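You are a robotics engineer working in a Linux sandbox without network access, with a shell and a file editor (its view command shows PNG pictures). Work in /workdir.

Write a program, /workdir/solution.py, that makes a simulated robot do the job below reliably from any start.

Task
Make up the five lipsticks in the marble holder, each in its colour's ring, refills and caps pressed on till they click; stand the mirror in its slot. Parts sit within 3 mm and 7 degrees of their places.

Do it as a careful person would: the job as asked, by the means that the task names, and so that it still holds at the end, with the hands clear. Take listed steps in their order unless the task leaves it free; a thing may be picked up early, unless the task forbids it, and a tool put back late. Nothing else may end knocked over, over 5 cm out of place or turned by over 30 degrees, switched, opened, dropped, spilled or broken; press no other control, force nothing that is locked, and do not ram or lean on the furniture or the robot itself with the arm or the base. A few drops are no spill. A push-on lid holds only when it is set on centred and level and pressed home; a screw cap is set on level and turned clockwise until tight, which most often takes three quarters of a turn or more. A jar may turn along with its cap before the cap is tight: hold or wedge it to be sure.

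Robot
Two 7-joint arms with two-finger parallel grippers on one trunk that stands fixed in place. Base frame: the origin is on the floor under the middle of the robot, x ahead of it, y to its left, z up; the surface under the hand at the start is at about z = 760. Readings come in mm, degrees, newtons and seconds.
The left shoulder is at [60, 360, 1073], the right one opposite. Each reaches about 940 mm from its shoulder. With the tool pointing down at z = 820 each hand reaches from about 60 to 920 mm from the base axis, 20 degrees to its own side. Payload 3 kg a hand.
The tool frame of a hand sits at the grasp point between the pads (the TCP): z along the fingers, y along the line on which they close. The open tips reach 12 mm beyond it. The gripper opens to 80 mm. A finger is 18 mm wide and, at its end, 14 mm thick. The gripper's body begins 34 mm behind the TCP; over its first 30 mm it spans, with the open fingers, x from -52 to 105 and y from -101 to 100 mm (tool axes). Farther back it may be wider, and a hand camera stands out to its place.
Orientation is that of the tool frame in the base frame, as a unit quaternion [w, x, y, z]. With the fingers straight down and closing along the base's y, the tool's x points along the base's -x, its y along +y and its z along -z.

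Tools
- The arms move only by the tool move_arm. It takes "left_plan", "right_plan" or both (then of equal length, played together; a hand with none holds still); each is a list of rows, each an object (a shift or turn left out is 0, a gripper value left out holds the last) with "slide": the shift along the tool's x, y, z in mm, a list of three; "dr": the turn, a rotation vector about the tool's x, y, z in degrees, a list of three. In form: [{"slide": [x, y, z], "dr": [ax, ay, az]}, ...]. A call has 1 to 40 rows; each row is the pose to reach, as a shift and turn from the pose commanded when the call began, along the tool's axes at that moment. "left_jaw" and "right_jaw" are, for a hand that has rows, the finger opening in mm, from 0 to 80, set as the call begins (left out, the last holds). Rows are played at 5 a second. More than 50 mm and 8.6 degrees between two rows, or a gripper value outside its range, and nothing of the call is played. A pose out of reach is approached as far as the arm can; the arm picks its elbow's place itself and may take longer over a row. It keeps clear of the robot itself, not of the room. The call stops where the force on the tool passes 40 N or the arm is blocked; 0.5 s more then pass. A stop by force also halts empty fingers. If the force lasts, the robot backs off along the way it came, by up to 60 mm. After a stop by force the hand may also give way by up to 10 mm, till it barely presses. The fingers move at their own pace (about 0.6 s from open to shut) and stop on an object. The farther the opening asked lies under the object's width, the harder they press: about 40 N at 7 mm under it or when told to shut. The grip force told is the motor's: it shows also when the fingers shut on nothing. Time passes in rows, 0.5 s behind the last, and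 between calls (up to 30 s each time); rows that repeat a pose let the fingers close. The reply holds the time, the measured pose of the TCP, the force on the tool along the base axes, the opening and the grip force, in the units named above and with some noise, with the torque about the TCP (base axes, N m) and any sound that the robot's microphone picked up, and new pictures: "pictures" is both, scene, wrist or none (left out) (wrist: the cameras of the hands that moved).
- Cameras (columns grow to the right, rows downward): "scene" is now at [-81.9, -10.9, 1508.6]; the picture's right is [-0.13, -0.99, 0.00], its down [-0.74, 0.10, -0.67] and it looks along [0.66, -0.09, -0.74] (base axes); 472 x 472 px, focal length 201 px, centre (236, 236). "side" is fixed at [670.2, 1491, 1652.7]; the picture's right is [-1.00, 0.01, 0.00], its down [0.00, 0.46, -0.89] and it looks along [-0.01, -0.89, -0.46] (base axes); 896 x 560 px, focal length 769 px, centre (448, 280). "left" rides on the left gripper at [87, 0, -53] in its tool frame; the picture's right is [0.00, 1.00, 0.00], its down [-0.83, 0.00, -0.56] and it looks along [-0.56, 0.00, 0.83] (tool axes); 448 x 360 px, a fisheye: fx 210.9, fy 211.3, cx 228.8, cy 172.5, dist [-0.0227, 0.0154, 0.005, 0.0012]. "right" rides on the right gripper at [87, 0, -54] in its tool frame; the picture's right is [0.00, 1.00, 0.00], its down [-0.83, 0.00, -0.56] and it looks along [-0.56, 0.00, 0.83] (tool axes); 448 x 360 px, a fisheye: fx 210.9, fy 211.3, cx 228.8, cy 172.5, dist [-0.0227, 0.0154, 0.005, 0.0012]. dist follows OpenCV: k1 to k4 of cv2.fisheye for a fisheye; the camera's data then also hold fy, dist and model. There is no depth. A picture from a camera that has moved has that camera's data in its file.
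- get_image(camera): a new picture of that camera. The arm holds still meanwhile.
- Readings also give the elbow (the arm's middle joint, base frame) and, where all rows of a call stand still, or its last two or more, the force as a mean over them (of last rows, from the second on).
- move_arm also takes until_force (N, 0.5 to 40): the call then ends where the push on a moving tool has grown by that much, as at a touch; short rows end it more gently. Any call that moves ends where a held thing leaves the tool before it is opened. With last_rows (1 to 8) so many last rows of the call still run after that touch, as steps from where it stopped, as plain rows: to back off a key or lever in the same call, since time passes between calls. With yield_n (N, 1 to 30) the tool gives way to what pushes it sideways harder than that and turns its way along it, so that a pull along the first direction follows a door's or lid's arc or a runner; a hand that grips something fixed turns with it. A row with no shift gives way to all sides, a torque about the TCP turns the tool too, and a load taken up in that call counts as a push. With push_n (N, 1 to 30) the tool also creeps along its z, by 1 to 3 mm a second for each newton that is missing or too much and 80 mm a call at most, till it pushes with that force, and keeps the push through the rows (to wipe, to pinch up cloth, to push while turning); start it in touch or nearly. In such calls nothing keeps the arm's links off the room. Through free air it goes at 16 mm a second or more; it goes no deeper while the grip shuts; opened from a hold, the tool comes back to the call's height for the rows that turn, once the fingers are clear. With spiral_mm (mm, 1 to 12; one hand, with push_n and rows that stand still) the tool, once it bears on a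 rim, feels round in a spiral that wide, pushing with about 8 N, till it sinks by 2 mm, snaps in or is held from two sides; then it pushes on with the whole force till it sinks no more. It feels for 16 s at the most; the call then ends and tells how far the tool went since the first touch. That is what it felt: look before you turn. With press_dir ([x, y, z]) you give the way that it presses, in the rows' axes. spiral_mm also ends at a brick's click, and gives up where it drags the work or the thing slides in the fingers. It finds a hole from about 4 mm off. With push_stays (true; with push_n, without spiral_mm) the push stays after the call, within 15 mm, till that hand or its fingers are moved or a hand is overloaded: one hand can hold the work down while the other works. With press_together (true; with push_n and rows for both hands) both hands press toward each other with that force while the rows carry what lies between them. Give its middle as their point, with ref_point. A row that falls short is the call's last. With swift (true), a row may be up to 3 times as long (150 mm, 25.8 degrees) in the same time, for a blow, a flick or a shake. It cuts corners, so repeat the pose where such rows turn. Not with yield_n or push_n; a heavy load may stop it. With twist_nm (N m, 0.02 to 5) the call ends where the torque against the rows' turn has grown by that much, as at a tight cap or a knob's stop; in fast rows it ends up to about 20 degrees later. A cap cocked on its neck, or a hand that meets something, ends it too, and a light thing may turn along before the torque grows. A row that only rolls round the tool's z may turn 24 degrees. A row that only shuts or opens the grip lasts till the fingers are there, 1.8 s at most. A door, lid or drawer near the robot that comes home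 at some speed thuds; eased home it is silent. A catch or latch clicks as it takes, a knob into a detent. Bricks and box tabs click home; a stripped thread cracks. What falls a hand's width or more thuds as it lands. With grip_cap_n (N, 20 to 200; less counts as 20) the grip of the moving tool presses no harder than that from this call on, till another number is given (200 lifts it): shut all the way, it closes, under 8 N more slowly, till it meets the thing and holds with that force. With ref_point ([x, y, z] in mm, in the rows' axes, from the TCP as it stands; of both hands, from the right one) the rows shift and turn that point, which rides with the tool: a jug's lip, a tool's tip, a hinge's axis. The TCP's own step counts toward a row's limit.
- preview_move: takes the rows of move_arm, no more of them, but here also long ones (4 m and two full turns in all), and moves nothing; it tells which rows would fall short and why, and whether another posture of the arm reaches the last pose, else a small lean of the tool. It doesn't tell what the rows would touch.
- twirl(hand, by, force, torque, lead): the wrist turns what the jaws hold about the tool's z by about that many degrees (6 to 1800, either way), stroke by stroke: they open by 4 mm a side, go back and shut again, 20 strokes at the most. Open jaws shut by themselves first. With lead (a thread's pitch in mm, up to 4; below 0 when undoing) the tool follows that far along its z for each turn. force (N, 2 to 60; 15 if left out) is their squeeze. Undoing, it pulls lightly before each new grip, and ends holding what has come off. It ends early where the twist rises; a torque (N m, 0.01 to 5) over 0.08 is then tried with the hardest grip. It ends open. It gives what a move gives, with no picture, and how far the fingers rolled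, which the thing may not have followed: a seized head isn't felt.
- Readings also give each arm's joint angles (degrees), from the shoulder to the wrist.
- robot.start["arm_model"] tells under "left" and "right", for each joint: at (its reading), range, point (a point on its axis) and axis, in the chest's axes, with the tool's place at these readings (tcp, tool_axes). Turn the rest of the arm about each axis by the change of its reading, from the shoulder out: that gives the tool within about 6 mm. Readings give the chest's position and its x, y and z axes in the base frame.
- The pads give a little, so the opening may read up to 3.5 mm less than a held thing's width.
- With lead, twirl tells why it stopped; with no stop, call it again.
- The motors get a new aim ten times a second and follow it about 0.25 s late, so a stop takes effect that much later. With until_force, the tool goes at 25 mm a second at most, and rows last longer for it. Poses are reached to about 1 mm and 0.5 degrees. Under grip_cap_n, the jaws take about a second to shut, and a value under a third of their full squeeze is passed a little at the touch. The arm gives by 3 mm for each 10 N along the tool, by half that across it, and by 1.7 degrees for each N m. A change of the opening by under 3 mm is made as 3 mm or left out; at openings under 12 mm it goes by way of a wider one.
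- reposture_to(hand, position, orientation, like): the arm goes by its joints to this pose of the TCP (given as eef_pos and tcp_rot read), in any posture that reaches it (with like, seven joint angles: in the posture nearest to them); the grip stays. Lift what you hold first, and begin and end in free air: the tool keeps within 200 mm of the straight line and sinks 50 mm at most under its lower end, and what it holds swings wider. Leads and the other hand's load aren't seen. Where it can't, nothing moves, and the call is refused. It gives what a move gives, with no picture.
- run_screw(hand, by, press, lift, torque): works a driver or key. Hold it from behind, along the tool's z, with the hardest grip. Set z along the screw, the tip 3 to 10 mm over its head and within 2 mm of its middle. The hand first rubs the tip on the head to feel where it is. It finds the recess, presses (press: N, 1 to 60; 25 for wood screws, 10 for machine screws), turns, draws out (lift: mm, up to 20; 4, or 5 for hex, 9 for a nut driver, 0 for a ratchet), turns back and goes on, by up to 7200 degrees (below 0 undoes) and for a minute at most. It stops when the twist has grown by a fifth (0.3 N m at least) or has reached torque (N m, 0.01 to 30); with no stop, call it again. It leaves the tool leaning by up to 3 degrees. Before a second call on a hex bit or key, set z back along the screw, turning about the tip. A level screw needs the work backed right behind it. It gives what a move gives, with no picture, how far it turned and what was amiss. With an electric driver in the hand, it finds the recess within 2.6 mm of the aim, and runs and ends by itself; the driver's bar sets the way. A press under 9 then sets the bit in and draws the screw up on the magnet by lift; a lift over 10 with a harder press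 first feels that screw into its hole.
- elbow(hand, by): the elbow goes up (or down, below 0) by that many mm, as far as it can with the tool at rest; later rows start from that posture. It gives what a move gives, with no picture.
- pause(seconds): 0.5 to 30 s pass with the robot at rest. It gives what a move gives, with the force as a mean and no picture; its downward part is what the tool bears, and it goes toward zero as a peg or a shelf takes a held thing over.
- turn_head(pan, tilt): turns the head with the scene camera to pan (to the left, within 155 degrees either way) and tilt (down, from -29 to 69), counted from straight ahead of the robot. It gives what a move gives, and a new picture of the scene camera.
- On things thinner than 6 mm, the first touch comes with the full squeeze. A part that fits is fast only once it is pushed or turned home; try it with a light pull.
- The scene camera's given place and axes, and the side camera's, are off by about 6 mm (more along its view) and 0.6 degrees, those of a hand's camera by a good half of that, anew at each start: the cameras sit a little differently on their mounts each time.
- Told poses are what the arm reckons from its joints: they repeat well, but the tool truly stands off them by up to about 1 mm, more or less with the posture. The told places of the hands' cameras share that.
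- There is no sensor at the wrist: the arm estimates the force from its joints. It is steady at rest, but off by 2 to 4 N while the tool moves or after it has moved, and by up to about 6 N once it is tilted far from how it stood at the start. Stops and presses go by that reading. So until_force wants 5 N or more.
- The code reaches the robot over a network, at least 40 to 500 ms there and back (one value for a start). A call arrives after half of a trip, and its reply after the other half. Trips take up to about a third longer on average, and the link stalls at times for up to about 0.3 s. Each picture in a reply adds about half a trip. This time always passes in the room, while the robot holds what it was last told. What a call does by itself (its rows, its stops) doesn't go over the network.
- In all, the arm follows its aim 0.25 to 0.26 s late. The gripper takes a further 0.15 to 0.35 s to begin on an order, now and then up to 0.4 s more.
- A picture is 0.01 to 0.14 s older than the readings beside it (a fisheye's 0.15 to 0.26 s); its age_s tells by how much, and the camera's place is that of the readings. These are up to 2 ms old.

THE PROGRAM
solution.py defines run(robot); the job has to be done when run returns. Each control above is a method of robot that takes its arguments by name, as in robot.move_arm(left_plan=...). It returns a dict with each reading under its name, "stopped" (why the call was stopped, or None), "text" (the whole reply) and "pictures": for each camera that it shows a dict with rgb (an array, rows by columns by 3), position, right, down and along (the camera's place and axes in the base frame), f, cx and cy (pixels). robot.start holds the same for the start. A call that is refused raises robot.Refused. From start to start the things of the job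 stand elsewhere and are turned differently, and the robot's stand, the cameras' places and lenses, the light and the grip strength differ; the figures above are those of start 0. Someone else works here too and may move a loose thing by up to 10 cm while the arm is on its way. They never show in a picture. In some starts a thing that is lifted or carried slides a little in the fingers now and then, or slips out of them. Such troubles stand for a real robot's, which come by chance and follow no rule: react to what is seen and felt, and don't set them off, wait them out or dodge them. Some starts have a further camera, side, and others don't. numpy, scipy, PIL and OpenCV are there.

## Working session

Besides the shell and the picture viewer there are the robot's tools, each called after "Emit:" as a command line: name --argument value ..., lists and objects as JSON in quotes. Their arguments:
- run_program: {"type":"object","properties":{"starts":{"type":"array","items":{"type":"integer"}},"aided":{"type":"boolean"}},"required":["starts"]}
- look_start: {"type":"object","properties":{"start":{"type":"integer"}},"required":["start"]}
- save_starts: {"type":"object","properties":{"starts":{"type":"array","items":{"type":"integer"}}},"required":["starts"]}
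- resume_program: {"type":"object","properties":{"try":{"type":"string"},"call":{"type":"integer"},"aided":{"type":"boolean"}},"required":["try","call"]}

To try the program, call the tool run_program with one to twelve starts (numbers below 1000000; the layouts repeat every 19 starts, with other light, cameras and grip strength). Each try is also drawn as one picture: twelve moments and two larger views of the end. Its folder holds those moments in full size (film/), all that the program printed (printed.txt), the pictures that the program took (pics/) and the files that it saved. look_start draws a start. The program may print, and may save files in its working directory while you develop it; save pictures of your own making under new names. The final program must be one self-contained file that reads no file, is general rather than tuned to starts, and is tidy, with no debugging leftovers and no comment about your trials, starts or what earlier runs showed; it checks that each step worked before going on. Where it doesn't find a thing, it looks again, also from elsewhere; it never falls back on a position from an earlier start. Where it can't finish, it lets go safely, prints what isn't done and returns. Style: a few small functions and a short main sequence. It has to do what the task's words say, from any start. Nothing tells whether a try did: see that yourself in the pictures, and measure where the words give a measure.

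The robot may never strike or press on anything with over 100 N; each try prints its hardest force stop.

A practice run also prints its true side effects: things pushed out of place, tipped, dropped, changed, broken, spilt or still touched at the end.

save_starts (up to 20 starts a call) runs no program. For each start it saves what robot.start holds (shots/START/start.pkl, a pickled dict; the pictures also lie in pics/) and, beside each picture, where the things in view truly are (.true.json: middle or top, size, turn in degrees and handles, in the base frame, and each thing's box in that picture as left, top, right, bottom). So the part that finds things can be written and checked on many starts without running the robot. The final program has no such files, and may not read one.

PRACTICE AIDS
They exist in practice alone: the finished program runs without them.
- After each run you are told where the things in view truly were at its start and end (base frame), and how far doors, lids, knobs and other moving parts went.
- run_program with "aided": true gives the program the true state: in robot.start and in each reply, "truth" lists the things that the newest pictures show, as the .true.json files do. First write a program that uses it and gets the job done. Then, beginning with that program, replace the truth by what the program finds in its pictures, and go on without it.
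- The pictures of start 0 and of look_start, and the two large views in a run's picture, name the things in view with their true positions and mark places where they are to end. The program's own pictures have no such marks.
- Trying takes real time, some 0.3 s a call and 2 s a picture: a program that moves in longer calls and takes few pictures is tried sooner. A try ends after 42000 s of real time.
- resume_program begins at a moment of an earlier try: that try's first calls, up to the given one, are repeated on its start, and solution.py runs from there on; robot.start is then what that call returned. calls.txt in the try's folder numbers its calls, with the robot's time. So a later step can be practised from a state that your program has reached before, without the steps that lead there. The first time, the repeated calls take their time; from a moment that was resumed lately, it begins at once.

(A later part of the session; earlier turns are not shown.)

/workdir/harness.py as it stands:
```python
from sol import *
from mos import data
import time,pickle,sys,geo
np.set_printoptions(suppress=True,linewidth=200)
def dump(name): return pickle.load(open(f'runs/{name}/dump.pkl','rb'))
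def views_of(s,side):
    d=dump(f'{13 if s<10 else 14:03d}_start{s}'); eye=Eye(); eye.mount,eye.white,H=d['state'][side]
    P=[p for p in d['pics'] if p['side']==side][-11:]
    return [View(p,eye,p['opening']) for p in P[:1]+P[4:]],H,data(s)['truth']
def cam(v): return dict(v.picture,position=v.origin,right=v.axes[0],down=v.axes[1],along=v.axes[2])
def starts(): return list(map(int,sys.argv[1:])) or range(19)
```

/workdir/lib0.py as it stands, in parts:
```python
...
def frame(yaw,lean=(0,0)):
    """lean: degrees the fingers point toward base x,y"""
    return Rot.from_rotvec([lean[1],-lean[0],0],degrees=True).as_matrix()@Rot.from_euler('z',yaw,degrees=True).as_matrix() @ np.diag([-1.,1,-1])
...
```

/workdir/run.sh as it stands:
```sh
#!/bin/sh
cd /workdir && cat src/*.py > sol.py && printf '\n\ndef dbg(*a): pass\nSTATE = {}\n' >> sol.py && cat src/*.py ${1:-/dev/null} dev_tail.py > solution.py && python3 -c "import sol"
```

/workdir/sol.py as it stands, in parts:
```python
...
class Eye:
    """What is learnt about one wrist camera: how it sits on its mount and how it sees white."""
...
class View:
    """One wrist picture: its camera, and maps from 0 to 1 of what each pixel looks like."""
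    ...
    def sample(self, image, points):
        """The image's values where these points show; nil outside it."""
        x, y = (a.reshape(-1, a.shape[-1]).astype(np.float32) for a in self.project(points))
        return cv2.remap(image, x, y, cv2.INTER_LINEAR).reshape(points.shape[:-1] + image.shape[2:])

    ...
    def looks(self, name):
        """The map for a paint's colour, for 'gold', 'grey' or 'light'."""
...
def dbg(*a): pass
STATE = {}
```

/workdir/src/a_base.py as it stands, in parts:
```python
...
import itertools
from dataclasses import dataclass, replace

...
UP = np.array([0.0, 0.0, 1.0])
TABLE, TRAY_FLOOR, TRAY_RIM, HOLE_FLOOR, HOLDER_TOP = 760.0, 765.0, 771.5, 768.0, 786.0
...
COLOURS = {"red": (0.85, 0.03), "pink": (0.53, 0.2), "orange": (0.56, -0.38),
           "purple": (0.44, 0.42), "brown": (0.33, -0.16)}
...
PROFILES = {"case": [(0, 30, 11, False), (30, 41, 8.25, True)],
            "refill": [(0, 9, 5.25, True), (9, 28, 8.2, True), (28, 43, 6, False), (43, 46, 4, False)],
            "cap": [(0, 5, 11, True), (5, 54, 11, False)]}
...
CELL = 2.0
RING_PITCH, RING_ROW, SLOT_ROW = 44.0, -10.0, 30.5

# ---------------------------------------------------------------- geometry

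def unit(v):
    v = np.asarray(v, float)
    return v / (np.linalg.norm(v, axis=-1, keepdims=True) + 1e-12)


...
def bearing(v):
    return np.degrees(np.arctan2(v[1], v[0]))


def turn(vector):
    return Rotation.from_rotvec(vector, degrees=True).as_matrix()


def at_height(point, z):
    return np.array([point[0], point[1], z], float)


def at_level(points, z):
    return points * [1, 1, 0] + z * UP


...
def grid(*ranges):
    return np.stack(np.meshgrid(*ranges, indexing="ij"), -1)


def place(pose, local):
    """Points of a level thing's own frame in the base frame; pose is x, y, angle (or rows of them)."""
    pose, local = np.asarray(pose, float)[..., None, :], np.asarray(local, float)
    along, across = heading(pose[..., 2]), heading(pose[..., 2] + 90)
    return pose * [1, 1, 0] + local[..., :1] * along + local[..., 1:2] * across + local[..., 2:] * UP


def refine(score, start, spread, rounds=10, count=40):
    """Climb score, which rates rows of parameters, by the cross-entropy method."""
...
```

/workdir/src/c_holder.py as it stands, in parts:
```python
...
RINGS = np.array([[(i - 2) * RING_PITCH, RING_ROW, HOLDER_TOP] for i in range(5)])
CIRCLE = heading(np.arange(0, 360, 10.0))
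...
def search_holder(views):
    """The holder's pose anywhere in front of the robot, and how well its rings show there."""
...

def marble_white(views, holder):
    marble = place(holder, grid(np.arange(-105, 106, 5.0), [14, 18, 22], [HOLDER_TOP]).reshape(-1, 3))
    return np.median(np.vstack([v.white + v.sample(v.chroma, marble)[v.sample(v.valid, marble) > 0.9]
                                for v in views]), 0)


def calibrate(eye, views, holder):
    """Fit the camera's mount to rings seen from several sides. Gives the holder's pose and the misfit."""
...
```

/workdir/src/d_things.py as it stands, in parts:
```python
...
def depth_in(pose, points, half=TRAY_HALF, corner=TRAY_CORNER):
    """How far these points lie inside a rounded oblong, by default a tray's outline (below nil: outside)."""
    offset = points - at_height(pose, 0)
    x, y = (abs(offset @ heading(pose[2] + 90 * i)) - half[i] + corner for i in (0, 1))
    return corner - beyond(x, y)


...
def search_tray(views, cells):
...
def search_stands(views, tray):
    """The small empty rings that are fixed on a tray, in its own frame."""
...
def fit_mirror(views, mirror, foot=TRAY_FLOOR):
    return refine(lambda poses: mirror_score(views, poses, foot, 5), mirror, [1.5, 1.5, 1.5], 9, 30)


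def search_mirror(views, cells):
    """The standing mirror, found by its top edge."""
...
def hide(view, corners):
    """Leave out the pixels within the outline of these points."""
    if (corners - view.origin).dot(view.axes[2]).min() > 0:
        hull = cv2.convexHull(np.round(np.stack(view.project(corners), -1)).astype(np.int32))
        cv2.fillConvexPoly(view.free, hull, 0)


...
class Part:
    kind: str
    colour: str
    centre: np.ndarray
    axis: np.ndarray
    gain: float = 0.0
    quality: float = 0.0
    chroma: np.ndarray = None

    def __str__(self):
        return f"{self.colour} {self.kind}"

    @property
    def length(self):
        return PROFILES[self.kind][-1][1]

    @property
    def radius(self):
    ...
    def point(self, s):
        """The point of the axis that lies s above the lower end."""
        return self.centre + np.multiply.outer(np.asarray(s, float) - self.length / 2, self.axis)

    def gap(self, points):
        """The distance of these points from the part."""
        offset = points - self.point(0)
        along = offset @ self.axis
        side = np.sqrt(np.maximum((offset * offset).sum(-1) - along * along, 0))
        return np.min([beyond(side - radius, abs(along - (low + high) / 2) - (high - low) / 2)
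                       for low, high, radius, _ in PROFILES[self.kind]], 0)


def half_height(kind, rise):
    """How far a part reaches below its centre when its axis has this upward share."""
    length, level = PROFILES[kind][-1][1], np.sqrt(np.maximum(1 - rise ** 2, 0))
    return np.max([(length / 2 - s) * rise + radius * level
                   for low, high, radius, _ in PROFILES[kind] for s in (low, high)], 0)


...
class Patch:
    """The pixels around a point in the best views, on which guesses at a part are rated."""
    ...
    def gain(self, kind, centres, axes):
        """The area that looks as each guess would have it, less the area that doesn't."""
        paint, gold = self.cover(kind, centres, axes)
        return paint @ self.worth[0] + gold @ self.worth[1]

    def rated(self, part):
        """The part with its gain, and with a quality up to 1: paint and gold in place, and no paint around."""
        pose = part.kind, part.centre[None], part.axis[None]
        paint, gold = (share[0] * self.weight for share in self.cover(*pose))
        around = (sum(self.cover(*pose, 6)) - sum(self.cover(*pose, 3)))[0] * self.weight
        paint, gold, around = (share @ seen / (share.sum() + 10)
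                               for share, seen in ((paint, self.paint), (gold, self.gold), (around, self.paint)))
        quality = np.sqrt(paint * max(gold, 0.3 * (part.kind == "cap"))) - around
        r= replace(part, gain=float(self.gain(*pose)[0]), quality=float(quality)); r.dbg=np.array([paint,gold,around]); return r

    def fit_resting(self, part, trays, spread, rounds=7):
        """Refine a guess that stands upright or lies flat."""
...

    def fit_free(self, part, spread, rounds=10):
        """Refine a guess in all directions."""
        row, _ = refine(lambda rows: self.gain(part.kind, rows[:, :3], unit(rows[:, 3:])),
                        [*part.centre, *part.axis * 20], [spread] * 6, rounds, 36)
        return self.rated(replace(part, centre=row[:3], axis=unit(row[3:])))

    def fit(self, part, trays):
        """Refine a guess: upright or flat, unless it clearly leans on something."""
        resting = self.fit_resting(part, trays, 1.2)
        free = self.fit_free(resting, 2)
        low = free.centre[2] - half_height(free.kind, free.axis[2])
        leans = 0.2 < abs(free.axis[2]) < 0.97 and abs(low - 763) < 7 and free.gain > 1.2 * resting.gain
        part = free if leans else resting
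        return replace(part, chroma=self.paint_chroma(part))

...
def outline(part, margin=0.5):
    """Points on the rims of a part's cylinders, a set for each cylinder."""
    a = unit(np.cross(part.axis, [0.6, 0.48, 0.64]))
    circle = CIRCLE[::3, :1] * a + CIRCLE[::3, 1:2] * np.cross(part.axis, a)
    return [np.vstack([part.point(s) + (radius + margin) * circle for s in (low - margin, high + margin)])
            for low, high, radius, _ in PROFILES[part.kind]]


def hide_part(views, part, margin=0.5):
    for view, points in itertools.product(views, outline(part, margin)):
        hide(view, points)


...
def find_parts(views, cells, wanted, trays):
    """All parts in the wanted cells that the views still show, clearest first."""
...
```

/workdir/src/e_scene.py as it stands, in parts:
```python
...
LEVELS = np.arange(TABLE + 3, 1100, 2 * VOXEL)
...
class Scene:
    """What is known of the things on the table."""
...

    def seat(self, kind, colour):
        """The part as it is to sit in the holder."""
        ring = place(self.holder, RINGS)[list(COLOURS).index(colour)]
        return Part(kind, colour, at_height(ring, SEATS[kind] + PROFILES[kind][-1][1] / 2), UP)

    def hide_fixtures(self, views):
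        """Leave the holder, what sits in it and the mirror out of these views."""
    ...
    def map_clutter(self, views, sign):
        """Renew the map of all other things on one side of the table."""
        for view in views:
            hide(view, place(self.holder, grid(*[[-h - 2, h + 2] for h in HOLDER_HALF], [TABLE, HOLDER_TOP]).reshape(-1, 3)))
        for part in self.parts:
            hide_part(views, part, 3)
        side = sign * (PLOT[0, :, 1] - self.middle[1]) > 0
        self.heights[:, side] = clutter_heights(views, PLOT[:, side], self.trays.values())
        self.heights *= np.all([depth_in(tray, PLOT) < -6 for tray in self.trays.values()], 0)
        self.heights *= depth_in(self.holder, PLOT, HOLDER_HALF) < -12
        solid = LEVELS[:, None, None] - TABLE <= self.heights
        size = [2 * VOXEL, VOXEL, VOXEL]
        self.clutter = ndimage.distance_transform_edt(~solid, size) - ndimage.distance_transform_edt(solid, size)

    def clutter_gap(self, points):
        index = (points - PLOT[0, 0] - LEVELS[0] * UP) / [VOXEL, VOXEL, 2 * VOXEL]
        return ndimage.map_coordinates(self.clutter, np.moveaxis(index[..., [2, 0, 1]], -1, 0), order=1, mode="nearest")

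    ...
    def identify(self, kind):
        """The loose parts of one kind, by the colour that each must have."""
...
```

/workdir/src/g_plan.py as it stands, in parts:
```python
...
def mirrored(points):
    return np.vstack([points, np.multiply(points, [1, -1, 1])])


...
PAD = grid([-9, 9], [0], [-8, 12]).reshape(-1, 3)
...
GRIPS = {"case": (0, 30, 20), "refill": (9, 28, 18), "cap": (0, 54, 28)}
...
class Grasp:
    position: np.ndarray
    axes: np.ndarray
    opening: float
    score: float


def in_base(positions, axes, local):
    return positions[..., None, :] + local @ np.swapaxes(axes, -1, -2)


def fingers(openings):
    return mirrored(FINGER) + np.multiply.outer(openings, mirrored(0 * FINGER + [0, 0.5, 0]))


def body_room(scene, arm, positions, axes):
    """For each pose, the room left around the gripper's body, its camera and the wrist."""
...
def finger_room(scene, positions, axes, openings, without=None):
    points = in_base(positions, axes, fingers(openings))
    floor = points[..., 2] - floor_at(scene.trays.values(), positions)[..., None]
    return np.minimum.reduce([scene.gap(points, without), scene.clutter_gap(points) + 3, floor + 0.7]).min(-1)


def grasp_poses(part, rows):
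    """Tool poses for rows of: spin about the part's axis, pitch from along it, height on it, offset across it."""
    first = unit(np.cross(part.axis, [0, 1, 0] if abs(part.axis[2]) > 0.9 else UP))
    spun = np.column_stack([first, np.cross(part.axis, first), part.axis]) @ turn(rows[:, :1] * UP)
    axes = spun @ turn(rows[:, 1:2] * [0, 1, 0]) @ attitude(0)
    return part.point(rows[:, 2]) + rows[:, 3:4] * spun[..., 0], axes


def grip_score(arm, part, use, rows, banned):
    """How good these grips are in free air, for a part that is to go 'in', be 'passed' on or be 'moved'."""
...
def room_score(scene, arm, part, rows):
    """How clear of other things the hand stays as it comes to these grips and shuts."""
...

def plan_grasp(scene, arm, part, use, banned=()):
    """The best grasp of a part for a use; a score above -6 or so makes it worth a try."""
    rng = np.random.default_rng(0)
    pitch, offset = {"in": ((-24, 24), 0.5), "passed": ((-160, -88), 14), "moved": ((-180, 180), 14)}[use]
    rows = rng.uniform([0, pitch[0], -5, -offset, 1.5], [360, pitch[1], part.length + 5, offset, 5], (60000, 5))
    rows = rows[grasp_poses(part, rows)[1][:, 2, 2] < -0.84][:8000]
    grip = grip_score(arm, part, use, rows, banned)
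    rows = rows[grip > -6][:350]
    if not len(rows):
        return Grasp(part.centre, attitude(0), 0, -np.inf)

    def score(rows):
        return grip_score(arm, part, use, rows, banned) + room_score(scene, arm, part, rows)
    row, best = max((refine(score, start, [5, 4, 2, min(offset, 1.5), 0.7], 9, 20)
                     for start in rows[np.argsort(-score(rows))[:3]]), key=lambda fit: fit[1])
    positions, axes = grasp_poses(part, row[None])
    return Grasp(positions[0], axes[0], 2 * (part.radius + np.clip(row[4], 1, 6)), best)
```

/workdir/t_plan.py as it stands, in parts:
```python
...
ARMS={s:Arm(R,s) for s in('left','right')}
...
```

```bash
cd /workdir && export OMP_NUM_THREADS=1 OPENBLAS_NUM_THREADS=1 && cp -r src src_old1 && python3 - <<'E'
import re
def sub(f,a,b,n=1):
    s=open(f).read(); assert a in s,(f,a); open(f,'w').write(s.replace(a,b) if n==0 else s.replace(a,b,n))
sub('src/d_things.py','''        r= replace(part, gain=float(self.gain(*pose)[0]), quality=float(quality)); r.dbg=np.array([paint,gold,around]); return r''',
'''        return replace(part, gain=float(self.gain(*pose)[0]), quality=float(quality))''')
sub('src/d_things.py','''    def fit_free(self, part, spread, rounds=10):
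        """Refine a guess in all directions."""
        row, _ = refine(lambda rows: self.gain(part.kind, rows[:, :3], unit(rows[:, 3:])),
                        [*part.centre, *part.axis * 20], [spread] * 6, rounds, 36)
        return self.rated(replace(part, centre=row[:3], axis=unit(row[3:])))
''','''    def fit_free(self, part, shifts, tilts, spread=2):
        """Refine a guess by shifting it along some directions and tilting it toward others."""
        def poses(rows):
            return part.centre + rows[:, :len(shifts)] @ shifts, unit(20 * part.axis + rows[:, len(shifts):] @ tilts)
        start = np.zeros(len(shifts) + len(tilts))
        row, _ = refine(lambda rows: self.gain(part.kind, *poses(rows)), start, start + spread, 10, 36)
        centres, axes = poses(row[None])
        return self.rated(replace(part, centre=centres[0], axis=axes[0]))
''')
sub('src/d_things.py','self.fit_free(resting, 2)','self.fit_free(resting, np.eye(3), np.eye(3))')
sub('src/d_things.py','''    def gap(self, points):
        """The distance of these points from the part."""''','''    def carried(self, old, new):
        """The part as it rides along from one pose (position, axes) to another."""
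        rotation = new[1] @ old[1].T
        return replace(self, centre=new[0] + rotation @ (self.centre - old[0]), axis=rotation @ self.axis)

    def gap(self, points):
        """The distance of these points from the part."""''')
sub('src/c_holder.py','''def marble_white(''','''def fit_holder(views, holder):
    """Refine the holder's pose on as much of its rings as shows. Gives the pose and a score up to 1."""
    def rings(poses, radius):
        return np.moveaxis(place(poses, (RINGS[:, None] + radius * CIRCLE).reshape(-1, 3)).reshape(-1, 5, len(CIRCLE), 3), 1, 0)

    def score(poses, inner, outer):
        total = 0
        for view, weight in zip(views, weights):
            for colour, on, off, w in zip(COLOURS, rings(poses, inner), rings(poses, outer), weight):
                total = total + (view.sample(view.looks(colour), on) - view.sample(view.looks(colour), off)) @ w[0]
        return total / (np.sum(weights) + 10)
    for inner, outer, spread in ((15.7, 21.5, 2.5), (16.6, 19.4, 0.6)):
        weights = [view.sample(view.free, rings(holder, 15)) * view.sample(view.free, rings(holder, 21)) for view in views]
        holder, _ = refine(lambda poses: score(poses, inner, outer), holder, [spread, spread, spread / 2], 8, 30)
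    return holder, score(holder[None], 15.7, 21.5)[0]


def marble_white(''')
sub('src/a_base.py','''

# ---------------------------------------------------------------- geometry
''','''

class Trouble(Exception):
    """A step went wrong; the scene needs a new look."""


# ---------------------------------------------------------------- geometry
''')
sub('src/e_scene.py','''        solid = LEVELS[:, None, None] - TABLE <= self.heights
''','''        solid = LEVELS[:, None, None] - TABLE <= np.where(self.heights > 150, 285, self.heights)
''')
E
cat > src/f_arm.py <<'E'


# ---------------------------------------------------------------- the arms

TOOL = (np.zeros(3), np.eye(3))


def attitude(yaw, lean=(0, 0)):
    """The tool's axes: fingers down but leaning toward the base's x and y; at yaw 0 the camera is on the robot's side."""
    return turn([lean[1], -lean[0], 0]) @ turn([0, 0, yaw]) @ np.diag([-1.0, 1, -1])


def lean_of(direction):
    return unit(direction[:2]) * np.degrees(np.arctan2(np.hypot(*direction[:2]), -direction[2]))


def yaw_and_lean(axes):
    lean = lean_of(axes[:, 2])
    return -bearing(attitude(0, lean).T @ axes[:, 0]), lean


def angle_between(axes, other):
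    return np.degrees(Rotation.from_matrix(axes.T @ other).magnitude())


class Arm:
    """One arm, moved along straight lines, with its wrist camera and what it holds (in the tool frame)."""

    def __init__(self, robot, side):
        self.robot, self.side, self.sign = robot, side, 1 if side == "left" else -1
        self.shoulder = np.array([60, 360 * self.sign, 1073.0])
        self.eye, self.held, self.clicked = Eye(), None, False
        self.read(robot.start)

    def read(self, reply):
        w, x, y, z = reply[f"{self.side}_tcp_rot"]
        self.reply, self.opening = reply, reply[f"{self.side}_opening"]
        self.position = np.array(reply[f"{self.side}_eef_pos"], float)
        self.axes = Rotation.from_quat([x, y, z, w]).as_matrix()
        self.force = np.array(reply.get(f"{self.side}_mean force", reply[f"{self.side}_contact_force"]), float)
        self.clicked |= "snap" in str(reply.get("heard"))

    @property
    def pose(self):
        return self.position, self.axes

    @property
    def load(self):
        """The held part in the base frame."""
        return self.held.carried(TOOL, self.pose)

    def wrist_turn(self, position, yaw):
        """The yaw in the middle of the wrist's range at a position, and how far this yaw is from it."""
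        middle = bearing(position - self.shoulder) - 45 * self.sign
        return middle, (yaw - middle + 180) % 360 - 180

    def path(self, start, end, step):
        """Poses from one pose to another, with the wrist turning the way that its range allows."""
        (yaw0, lean0), (yaw1, lean1) = yaw_and_lean(start[1]), yaw_and_lean(end[1])
        yaw0, yaw1 = sum(self.wrist_turn(start[0], yaw0)), sum(self.wrist_turn(end[0], yaw1))
        if abs((yaw1 - yaw0 + 180) % 360 - 180) < 8:
            yaw1 = yaw0 + (yaw1 - yaw0 + 180) % 360 - 180
        turned = np.hypot(yaw1 - yaw0, np.linalg.norm(lean1 - lean0))
        count = int(np.ceil(max(np.linalg.norm(end[0] - start[0]) / step, turned / 8, 1)))
        return [(start[0] + t * (end[0] - start[0]), attitude(yaw0 + t * (yaw1 - yaw0), lean0 + t * (lean1 - lean0)))
                for t in np.arange(1, count + 1) / count]

    def plan(self, poses):
        return {f"{self.side}_plan": [{"slide": list(self.axes.T @ (position - self.position)),
                                       "dr": list(Rotation.from_matrix(self.axes.T @ axes).as_rotvec(degrees=True))}
                                      for position, axes in poses]}

    def move(self, position=None, axes=None, step=35, hold=0, jaw=None, **options):
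        """Go straight to a pose. True if nothing stopped the hand."""
        end = (self.position if position is None else np.array(position, float), self.axes if axes is None else axes)
        poses = self.path(self.pose, end, step) + [end] * hold
        if jaw is not None:
            options[f"{self.side}_jaw"] = float(np.clip(jaw, 0, 80))
        for first in range(0, len(poses), 40):
            self.read(self.robot.move_arm(**self.plan(poses[first:first + 40]), **options))
            if self.reply["stopped"]:
                return False
        return True

    def go(self, position=None, axes=None, **options):
        """Move through free air, and make sure that the hand got there."""
        position, axes = self.position if position is None else position, self.axes if axes is None else axes
        for _ in range(2):
            if not self.move(position, axes, **options):
                raise Trouble(f"the {self.side} hand was stopped: {self.reply['stopped']}")
            if np.linalg.norm(self.position - position) < 6 and angle_between(self.axes, axes) < 3:
                return
        raise Trouble(f"the {self.side} hand fell short")

    def shift(self, vector, step=35, **options):
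        return self.move(self.position + vector, step=step, **options)

    def set_jaw(self, opening):
        self.move(hold=4, jaw=opening)

    def reaches(self, *poses):
        """Whether the arm can go through these poses from where it is."""
        stops = [self.pose, *poses]
        path = [pose for a, b in zip(stops, stops[1:]) for pose in self.path(a, b, 45)[::-3][::-1]]
        return "every row is in reach" in self.robot.preview_move(**self.plan(path))["text"]

    def look(self, position=None, axes=None, jaw=None):
        self.go(position, axes, hold=2, jaw=jaw, pictures="wrist")
        view = View(self.reply["pictures"][self.side], self.eye, self.opening)
        if self.held:
            hide_part([view], self.load, 3)
        return view
E
cat > src/h_survey.py <<'E'


# ---------------------------------------------------------------- getting about and looking

TRANSIT, HIGH = 920.0, 1080.0
LOOKOUTS = [(540, 0, 1040), (430, 100, 1080), (650, -100, 1080)]
# Views as a shift from the holder (y toward the arm's side), a height and a yaw.
RING_VIEWS = [(0, 0, 990, 0), (0, 0, 890, 30), (0, 0, 890, -50), (0, 0, 890, -130)]
TRAY_VIEWS = [(60, 150, 980, -170), (60, 330, 1040, -170), (20, 270, 1000, -90), (70, 250, 980, 0),
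              (70, 430, 1070, 0), (-40, 330, 1040, 0), (-40, 150, 980, 0), (0, 0, 990, 0)]


def clear_height(scene, arm, poses, least):
    """The lowest height at which the hand stays well clear of other things in all these poses."""
    positions, axes = (np.array(column) for column in zip(*poses))
    for z in np.arange(least, HIGH, 20):
        tips = in_base(at_level(positions, z), axes, mirrored(grid([0], [0, 50], [12, 45]).reshape(-1, 3)))
        if min(body_room(scene, arm, at_level(positions, z), axes).min(), scene.clutter_gap(tips).min() - 5) > 9:
            return z
    return HIGH


def travel(scene, arm, position, axes, **options):
    """Go up, across and down to a pose, or to the lowest clear place above it."""
    position = at_height(position, clear_height(scene, arm, [(position, axes)], position[2]))
    way = [arm.pose, *arm.path(arm.pose, (position, axes), 25)]
    near = np.linalg.norm((position - arm.position)[:2]) < 15 and angle_between(arm.axes, axes) < 10
    z = 0 if near else clear_height(scene, arm, way, TRANSIT)
    if arm.position[2] < z - 5:
        arm.go(at_height(arm.position, z))
    if position[2] < z - 5:
        arm.go(at_height(position, z), axes)
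    arm.go(position, axes, **options)


def look_from(scene, arm, position, axes):
    travel(scene, arm, position, axes, jaw=None if arm.held else 80)
    return arm.look()


def park(scene, arm):
    """Take the hand out of the other one's way."""
    spot = at_height(scene.middle, 1040) + [-20, 280 * arm.sign, 0]
    if np.linalg.norm(arm.position - spot) > 20:
        travel(scene, arm, spot, attitude(0))


def tour(scene, arm, stops):
    return [arm.look(at_height(scene.middle, z) + [x, arm.sign * y, 0], attitude(arm.sign * yaw)) for x, y, z, yaw in stops]


def find_holder(scene, arm):
    """Search for the holder from above."""
    views = []
    for spot in LOOKOUTS:
        arm.go(at_height(arm.position, max(arm.position[2], 1040)))
        views.append(arm.look(np.array(spot, float), attitude(0)))
        holder, score = search_holder(views)
        dbg('search holder', holder, score)
        if score > 0.45:
            scene.holder = holder
            return
    raise Trouble("the holder doesn't show")


def calibrate_eye(scene, arm):
    """Learn how the arm's camera sits and how it sees white."""
    for _ in range(3):
        find_holder(scene, arm)
        scene.middle = scene.holder
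        views = tour(scene, arm, RING_VIEWS)
        holder, misfit = calibrate(arm.eye, views, scene.holder)
        dbg('calibrated', holder, misfit, arm.eye.mount)
        if misfit < 0.5:
            arm.eye.white = marble_white(views[1:], holder)
            scene.holder, _ = calibrate(arm.eye, [View(view.picture, arm.eye, 80) for view in views], holder)
            return
        arm.eye.mount = np.zeros(6)
    raise Trouble(f"the {arm.side} camera can't be calibrated")


def survey(scene, arm, reach=130):
    """Find anew the tray on the arm's side, the parts within reach of its rim, the mirror and all else."""
    arm.go(at_height(arm.position, max(arm.position[2], 980)), jaw=80)
    views = tour(scene, arm, TRAY_VIEWS)
    park(scene, arm) if scene.clutter is not None else arm.go(at_height(scene.middle, 1040) + [-20, 280 * arm.sign, 0])
    cells = grid(np.arange(250, 900, CELL), scene.middle[1] + np.sort(arm.sign * np.arange(0, 620, CELL)), [0])[:, :, 0]
    tray, score = search_tray(views, cells)
    dbg('tray', tray, score)
    if score > 0.3:
        scene.trays[arm.side] = tray
    mirror, score = search_mirror(views, cells)
    dbg('mirror', mirror, score)
    if score > 0.3:
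        scene.mirror = mirror
    scene.hide_fixtures(views)
    scene.parts = [part for part in scene.parts if scene.side_of(part.centre) != arm.side]
    scene.parts += find_parts(views, cells, depth_in(tray, cells) > -reach, [tray])
    scene.stands[arm.side] = search_stands(views, tray)
    scene.map_clutter(views, arm.sign)
    for p in scene.parts:
        if scene.side_of(p.centre) == arm.side: dbg('   ', str(p), p.centre, p.axis, p.quality, p.chroma)


def look_twice(scene, arm, position, axes):
    """Two views of what lies under a pose: one with the hand turned aside, the last one from the pose itself."""
    yaw = yaw_and_lean(axes)[0]
    aside = yaw - 80 * np.sign(arm.wrist_turn(position, yaw)[1] + 1e-6)
    return [look_from(scene, arm, at_height(position, max(position[2], 900)), attitude(aside)),
            look_from(scene, arm, position, axes)]


def sight_part(scene, views, part):
    """Renew the pose of a loose part from close views."""
    scene.hide_fixtures(views)
    for other in scene.parts:
        if other is not part:
            hide_part(views, other)
    rough = Patch(views, part.colour, part.centre, 2.0, 42).fit_resting(part, scene.trays.values(), 3)
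    found = Patch(views, part.colour, rough.centre, 1.1).fit(rough, scene.trays.values())
    dbg('sight', str(part), found.centre, found.axis, 'moved', found.centre - part.centre, 'q', part.quality, found.quality)
    if found.quality < 0.28:
        raise Trouble(f"the {part} isn't where it was")
    part.centre, part.axis = found.centre, found.axis


def sight_holder(scene, arm, goal):
    """Renew the holder's pose from above the pose that goal gives for it."""
    for _ in range(3):
        position, axes = goal()
        views = look_twice(scene, arm, at_height(position, TRANSIT), axes)
        for name in scene.placed:
            hide_part(views, scene.seat(*name), 1.5)
        holder, score = fit_holder(views, scene.holder)
        dbg('holder', holder, holder - scene.holder, score)
        if score > 0.45:
            scene.holder = holder
            return
        find_holder(scene, arm)
    raise Trouble("the holder doesn't show clearly")
E
cat > src/i_job.py <<'E'


# ---------------------------------------------------------------- picking and passing

GOOD, FAIR = -3.0, -6.0


def hover_over(position, axes):
    return at_height(position - 30 * axes[:, 2], max(position[2] + 85, 875))


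def feel_to(arm, position, slack, step=5):
    """Go on gently to a position; true if the hand comes that near to it before it meets something."""
    for _ in range(2):
        if arm.move(position, step=step, until_force=7) or np.linalg.norm(arm.position - position) < slack:
            return True
        if np.linalg.norm(arm.force) > 6:
            break
    return False


def rise(arm, back=0):
    """Draw the hand back along its fingers, then straight up."""
    if back:
        arm.shift(-back * arm.axes[:, 2], 8)
    arm.move(at_height(arm.position, max(arm.position[2], TRANSIT)), step=20)


def holds(arm, part):
    return 2 * part.radius - 3.2 < arm.opening < 2 * part.radius + 1.5


def check_load(arm):
    if not holds(arm, arm.held):
        part, arm.held = arm.held, arm.held if arm.opening > 6 else None
        raise Trouble(f"the {part} slipped")


def reach_down(arm, position, axes, opening):
    """Bring the fingers down to a pose from above it, or back off where they meet something."""
    near = position - 22 * axes[:, 2]
    arm.go(at_height(near, min(arm.position[2], near[2] + 50)), axes, step=12, hold=1, jaw=opening)
    if feel_to(arm, near, 1):
        arm.move(near, axes)
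        if feel_to(arm, position, 3, 2.5):
            return
    rise(arm, 8)
    raise Trouble("the fingers met something")


def pick(scene, arm, part, use, grasp):
    """Look closely at a part, take it and lift it."""
    sight_part(scene, look_twice(scene, arm, hover_over(grasp.position, grasp.axes), grasp.axes), part)
    grasp = plan_grasp(scene, arm, part, use, grasp)
    dbg('grasp', grasp.row, grasp.score, grasp.position, *yaw_and_lean(grasp.axes))
    if grasp.score < FAIR - 2 or not arm.reaches((grasp.position, grasp.axes)):
        raise Trouble(f"the {part} can't be reached that way")
    reach_down(arm, grasp.position, grasp.axes, grasp.opening)
    arm.set_jaw(0)
    if not holds(arm, part):
        arm.set_jaw(grasp.opening)
        rise(arm, 22)
        raise Trouble(f"the fingers missed the {part}")
    held = part.carried(arm.pose, TOOL)
    arm.held = replace(held, centre=held.centre * [1, 0, 1], axis=unit(held.axis * [1, 0, 1]))
    scene.parts.remove(part)
    rise(arm, 22)
    check_load(arm)


def sight_load(giver, taker, part):
    """The part in the giver's fingers as the taker's camera sees it from two sides."""
    spot, lean = part.point(part.length + 45), lean_of(-part.axis)
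    views = [taker.look(spot, attitude(yaw, lean), 80) for yaw in (-90 * taker.sign, 0)]
    for view, finger in itertools.product(views, np.split(in_base(*giver.pose, fingers(giver.opening - 2)), 2)):
        hide(view, finger)
    found = Patch(views, part.colour, part.centre, 1.0).fit_free(part, np.eye(3), np.cross([giver.axes[:, 1]], part.axis))
    dbg('in giver', (found.centre - part.centre) @ giver.axes, (found.axis - part.axis) @ giver.axes, found.quality)
    if found.quality < 0.25:
        raise Trouble(f"the {part} doesn't show in the fingers")
    return found


def pass_over(scene, giver, taker):
    """Hand a part that is held by its lower end to the other hand, which takes it along its axis."""
    lean = np.degrees(np.arccos(-giver.held.axis[2])) / 2
    spot = at_height(scene.middle * [1, 0.5, 1], 880 + 101 * np.sin(np.radians(lean)) - 35 * np.cos(np.radians(lean)))
    travel(scene, giver, spot, attitude(90 * taker.sign, (0, taker.sign * lean)))
    check_load(giver)
    part = giver.load
    travel(scene, taker, part.point(part.length + 110), attitude(-90 * taker.sign, lean_of(-part.axis)))
    part = sight_load(giver, taker, part)
    pad_top = ((in_base(*giver.pose, PAD) - part.point(0)) @ part.axis).max()
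    tips = max(GRIPS[part.kind][2], pad_top + 1.5)
    if tips > GRIPS[part.kind][1] - 4:
        raise Trouble(f"the {part} sits too deep in the fingers")
    position, axes = part.point(tips + 12), attitude(0, lean_of(-part.axis))
    taker.go(position + 30 * part.axis, axes, step=12, hold=1, jaw=2 * part.radius + 14)
    taker.move(position + 30 * part.axis, axes)
    if not feel_to(taker, position, 2, 4):
        raise Trouble("the hands met")
    taker.set_jaw(0)
    if not holds(taker, part):
        raise Trouble(f"the fingers missed the {part}")
    taker.held, giver.held = replace(part, centre=part.carried(taker.pose, TOOL).centre * UP, axis=-UP), None
    giver.set_jaw(2 * part.radius + 16)
    giver.shift(-70 * giver.axes[:, 2], 15)
    park(scene, giver)
    taker.shift(5 * UP)
    check_load(taker)


def put_down(scene, arm):
    """Set the held part down at a clear place on a tray."""
    position, axes = plan_rest(scene, arm)
    travel(scene, arm, at_height(position, TRANSIT), axes)
    arm.go(position + 55 * UP, axes, step=12)
    feel_to(arm, position + 4 * UP, 1)
    feel_to(arm, position - 2 * UP, 1, 1)
    scene.parts.append(arm.load)
    arm.set_jaw(arm.opening + 10)
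    arm.held = None
    rise(arm, 22)


# ---------------------------------------------------------------- fitting

TAPS = sorted(grid(np.arange(-3, 4), np.arange(-2, 3), [0]).reshape(-1, 3) * 0.9, key=lambda t: np.hypot(t[0], 1.5 * t[1]))[:21]


def lower_into(arm, home, axes, depth):
    """Lower what the hand holds by the last depth to its home pose, tapping around where it meets a rim."""
    z = home[2] + depth + 6
    arm.go(at_height(home, z + 10), axes, step=10)
    for tap in TAPS:
        for _ in range(2):
            arm.move(at_height(home + axes @ tap, z), axes, step=6)
        arm.move(at_height(arm.position, home[2] - 3), step=1.5, until_force=7)
        dbg('tap', tap, 'off', (arm.position - home) @ axes * [1, 1, -1])
        if arm.position[2] < home[2] + 4.5:
            return
        z = arm.position[2] + 4
    raise Trouble("it doesn't go in")


def press(arm):
    """Press down in steps until a click is heard, the force gets large or the fingers slide."""
    start, pressed = arm.position[2], 0
    while not arm.clicked and arm.force[2] < 30 and arm.position[2] > start - 4 and pressed < 20:
        arm.shift(-2.5 * UP, 1.5, hold=2)
        pressed += 2.5
    arm.shift(max(pressed - start + arm.position[2], 0) * UP, 4)
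    return arm.clicked


def press_from_above(scene, arm, seat):
    """Press a cap home by its top, or a refill by its sleeve's shoulder, with the fingertips."""
    top, opening = (28, 13.5) if seat.kind == "refill" else (seat.length, 0)
    arm.shift((seat.point(top)[2] + 18 - arm.position[2]) * UP, 6)
    arm.set_jaw(opening)
    arm.shift(-8 * UP, 1.5, until_force=7)
    return press(arm)


def insert(scene, arm):
    """Put the held part into its place in the holder and press it home."""
    held = arm.held

    def goal():
        seat = scene.seat(held.kind, held.colour)
        yaw = min(scene.holder[2] + np.array([0, 180]), key=lambda yaw: abs(arm.wrist_turn(seat.centre, yaw)[1]))
        axes = attitude(yaw) @ turn([0, np.degrees(np.arctan2(held.axis[0], -held.axis[2])), 0])
        return seat.centre - axes @ held.centre, axes
    sight_holder(scene, arm, goal)
    check_load(arm)
    arm.clicked, seat = False, scene.seat(held.kind, held.colour)
    lower_into(arm, *goal(), {"case": 18, "refill": 10, "cap": 48}[held.kind])
    home = held.kind == "case" or press(arm)
    arm.set_jaw(arm.opening + 9)
    arm.held = None
    home = home or press_from_above(scene, arm, seat)
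    rise(arm)
    view = arm.look(jaw=80)
    for name in scene.placed:
        if name[1] != held.colour:
            hide_part([view], scene.seat(*name))
    found = Patch([view], seat.colour, seat.centre, 1.1).rated(seat)
    dbg('seated', str(seat), home, found.quality)
    scene.placed.append((held.kind, held.colour))
    if not home:
        print(f"The {seat} is in its place but didn't click.")


def stand_mirror(scene, arm):
    def pose(frame, point, z):
        yaw = min(frame[2] + np.array([0, 180]), key=lambda yaw: abs(arm.wrist_turn(point, yaw)[1]))
        return at_height(point, z), attitude(yaw)

    def goal():
        return pose(scene.holder, place(scene.holder, [[0, SLOT_ROW, 0]])[0], HOLE_FLOOR + 77)
    mirror, score = fit_mirror(look_twice(scene, arm, *pose(scene.mirror, scene.mirror, TRANSIT)), scene.mirror)
    dbg('mirror', mirror, mirror - scene.mirror, score)
    if score < 0.25:
        raise Trouble("the mirror isn't where it was")
    reach_down(arm, *pose(mirror, mirror, TRAY_FLOOR + 77), 20)
    arm.set_jaw(0)
    scene.mirror = None
    arm.shift(25 * UP, 4)
    travel(scene, arm, at_height(arm.position, 950), arm.axes)
    sight_holder(scene, arm, goal)
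    lower_into(arm, *goal(), 18)
    arm.set_jaw(18)
    rise(arm)


# ---------------------------------------------------------------- the job

def choose(scene, arms, kind):
    """The part of a kind to deal with next, with the arm, the use and the grasp for it."""
    parts = scene.identify(kind)
    for colour, part in parts.items():
        part.colour = colour
    options = []
    for direct, part in itertools.product((True, False), parts.values()):
        if not direct and options and max(o[3].score for o in options) > -4.5:
            break
        arm, use = arms[scene.side_of(part.centre)], "moved" if not direct else "in" if part.axis[2] > 0.9 else "passed"
        options.append((arm, part, use, plan_grasp(scene, arm, part, use)))
        dbg('  option', str(part), use, options[-1][3].score)
        if options[-1][3].score > GOOD:
            break
    if not options:
        raise Trouble(f"no {kind} shows")
    return max(options, key=lambda o: o[3].score)


def fit_next(scene, arms, kind):
    arm, part, use, grasp = choose(scene, arms, kind)
    other = arms["left" if arm.side == "right" else "right"]
    dbg('==', str(part), use, arm.side, grasp.score)
    if grasp.score < FAIR:
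        raise Trouble(f"the {part} can't be grasped")
    park(scene, other)
    part.tried.append(grasp.axes)
    pick(scene, arm, part, use, grasp)
    if use == "moved":
        put_down(scene, arm)
    elif use == "passed":
        pass_over(scene, arm, other)
        insert(scene, other)
    else:
        insert(scene, arm)


def run(robot):
    scene, arms = Scene(), {side: Arm(robot, side) for side in ("left", "right")}
    STATE['scene'] = scene
    for arm in arms.values():
        arm.go(at_height(arm.position, HIGH))
        arm.go(np.array([480, 330 * arm.sign, HIGH]), attitude(0))
    for arm in arms.values():
        calibrate_eye(scene, arm)
        STATE[arm.side] = arm.eye
        survey(scene, arm)
    for kind in PROFILES:
        while sum(name[0] == kind for name in scene.placed) < 5:
            fit_next(scene, arms, kind)
    arm = arms[scene.side_of(scene.mirror)]
    park(scene, arms["left"])
    stand_mirror(scene, arm)
    park(scene, arm)
E
python3 - <<'E'
def sub(f,a,b):
    s=open(f).read(); assert a in s,(f,a); open(f,'w').write(s.replace(a,b,1))
sub('/workdir/src/a_base.py','from dataclasses import dataclass, replace','from dataclasses import dataclass, field, replace')
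sub('/workdir/src/d_things.py','''    chroma: np.ndarray = None
''','''    chroma: np.ndarray = None
    tried: list = field(default_factory=list)
''')
sub('/workdir/src/e_scene.py','''    def seat(self, kind, colour):''','''    def side_of(self, point):
        return "left" if point[1] > self.middle[1] else "right"

    def seat(self, kind, colour):''')
g='/workdir/src/g_plan.py'
sub(g,'''    score: float

''','''    score: float
    row: np.ndarray

''')
s=open(g).read(); i=s.index('def plan_grasp')
s=s[:i]+'''def plan_grasp(scene, arm, part, use, like=None):
    """The best grasp of a part for a use, or the best one near an earlier grasp."""
    def score(rows):
        return grip_score(arm, part, use, rows, banned) + room_score(scene, arm, part, rows)
    pitch, offset = {"in": ((-24, 24), 0.5), "passed": ((-160, -88), 14), "moved": ((-180, 180), 14)}[use]
    banned = part.tried[:-1] if like else part.tried
    rows = np.random.default_rng(0).uniform([0, pitch[0], -5, -offset, 1.5], [360, pitch[1], part.length + 5, offset, 5], (60000, 5))
    axes = grasp_poses(part, rows)[1]
    rows = rows[(axes[:, 2, 2] < -0.84) & (np.einsum("nij,ij->n", axes, like.axes) > 2.8 if like else True)][:8000]
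    rows = rows[np.argsort(grip_score(arm, part, use, rows, banned) < -6, kind="stable")[:350]]
    starts = [*rows[np.argsort(-score(rows))[:3]], *([like.row] if like else [])]
    row, best = max((refine(score, start, [5, 4, 2, min(offset, 1.5), 0.7], 9, 20) for start in starts), key=lambda fit: fit[1])
    positions, axes = grasp_poses(part, row[None])
    return Grasp(positions[0], axes[0], 2 * (part.radius + np.clip(row[4], 1, 6)), best, row)


def plan_rest(scene, arm):
    """The hand's pose that sets the held part down on a tray, clear of all and good to take from there."""
    held, tray, rng = arm.held, scene.trays[arm.side], np.random.default_rng(0)
    pitch = np.degrees(np.arctan2(held.axis[0], -held.axis[2]))
    lean = turn([0, (pitch + 45) % 90 - 45, 0])
    options = []
    for x, y, yaw in rng.uniform([-60, -90, -180], [60, 90, 180], (250, 3)):
        axes = attitude(yaw) @ lean
        axis = axes @ held.axis
        part = replace(held, centre=place(tray, [[x, y, TRAY_FLOOR + half_height(held.kind, axis[2])]])[0], axis=axis, tried=[])
        position = part.centre - axes @ held.centre
        room = min(scene.gap(np.vstack(outline(part, 10))).min(), body_room(scene, arm, position, axes),
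                   finger_room(scene, position + 3 * UP, axes, 2 * part.radius + 12))
        twist = max(abs(arm.wrist_turn(position, a)[1]) for a in (yaw, yaw if abs(axis[2]) > 0.7 else bearing(axis)))
        options.append((min(room, 4) - max(twist - 120, 0) - np.hypot(x, y) / 100, part, position, axes))
    options = sorted(options, key=lambda o: -o[0])[:5]
    use = "in" if options[0][1].axis[2] > 0.9 else "passed"
    return max(options, key=lambda o: o[0] + plan_grasp(scene, arm, o[1], use).score)[2:]
'''
open(g,'w').write(s)
E
./run.sh && python3 - <<'E'
from harness import *
from t_plan import ARMS
sc=pickle.load(open('data/scene6.pkl','rb'))
for p in sc.parts: p.tried=[]
p=sc.identify('cap')['red']; arm=ARMS[sc.side_of(p.centre)]
t=time.time(); g=plan_grasp(sc,arm,p,'passed'); print(g.score,g.row,time.time()-t); g=plan_grasp(sc,arm,p,'passed',g); print(g.score,g.row)
arm.held=p.carried((g.position,g.axes),TOOL); sc.parts.remove(p); t=time.time(); pos,ax=plan_rest(sc,arm); print(pos,yaw_and_lean(ax),arm.held.carried(TOOL,(pos,ax)).axis,time.time()-t)
print(clear_height(sc,arm,[(pos,ax)],900))
for s in range(0,19,3):
    V,H,T=views_of(s,'left'); print(s,fit_holder(V[:1],H+[2,1,1]),H, search_mirror(V,grid(np.arange(250,900,CELL),H[1]+np.arange(0,620,CELL),[0])[:,:,0])[1])
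    V,H,T=views_of(s,'right'); print(search_mirror(V,grid(np.arange(250,900,CELL),H[1]-np.arange(0,620,CELL)[::-1],[0])[:,:,0])[1])
E
```

```text
-42.3017843758192 [ 90.6660058  -89.98531308   8.98389214 -12.71547678   4.016203  ] 0.6843137741088867
-41.391473012745294 [ 90.12122814 -90.01025523   9.3222646  -12.85540093   4.40216937]
[564.86306418 183.90152956 788.85540093] (np.float64(-99.88799804201393), array([-0.00176106, -0.01010289])) [-0.17172274 -0.98514532  0.        ] 5.322412729263306
900.0
0 (array([ 542.97029071, -138.17649469,  147.38625552]), np.float32(0.91213757)) [ 542.93055867 -138.18222934  147.46456476] 0.06721213593995222
0.35087524015410293
3 (array([ 481.34782305, -135.72945481,  110.4722739 ]), np.float32(0.94536704)) [ 481.34224194 -135.71006487  110.48841225] 0.15773679180534864
0.3540037697938292
6 (array([ 585.03931511, -102.6749508 ,  286.46863948]), np.float32(0.94620836)) [ 584.95413812 -102.55692082  286.4535731 ] 0.08976062819176171
0.41236913998847097
9 (array([686.36103046, -59.43725867, 282.25949225]), np.float32(0.9320171)) [686.27168491 -59.3464096  282.30885403] 0.11893927608029496
0.42087945840963104
12 (array([518.108073  , -34.02493636, 301.00407056]), np.float32(0.94093454)) [518.1405492  -33.8937236  301.06158834] 0.17791128058149244
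0.43121342381219785
15 (array([430.55516122,  -6.47036782,  82.10353583]), np.float32(0.9376652)) [430.49704607  -6.47335229  82.13165818] 0.06941132889324479
0.43011611613765277
18 (array([ 475.84104832, -111.42183276,  100.53022008]), np.float32(0.91031575)) [ 475.79072366 -111.40558434  100.53905455] 0.06770230547298187
0.32274724598378984
```

```bash
cd /workdir && python3 - <<'E'
def sub(f,a,b):
    s=open(f).read(); assert a in s,(f,a); open(f,'w').write(s.replace(a,b,1))
sub('src/h_survey.py','''    if score > 0.3:
        scene.mirror''','''    if score > 0.25:
        scene.mirror''')
sub('src/i_job.py','''    if score < 0.25:
        raise Trouble("the mirror''','''    if score < 0.2:
        raise Trouble("the mirror''')
E
./run.sh
```

```text
(no output)
```

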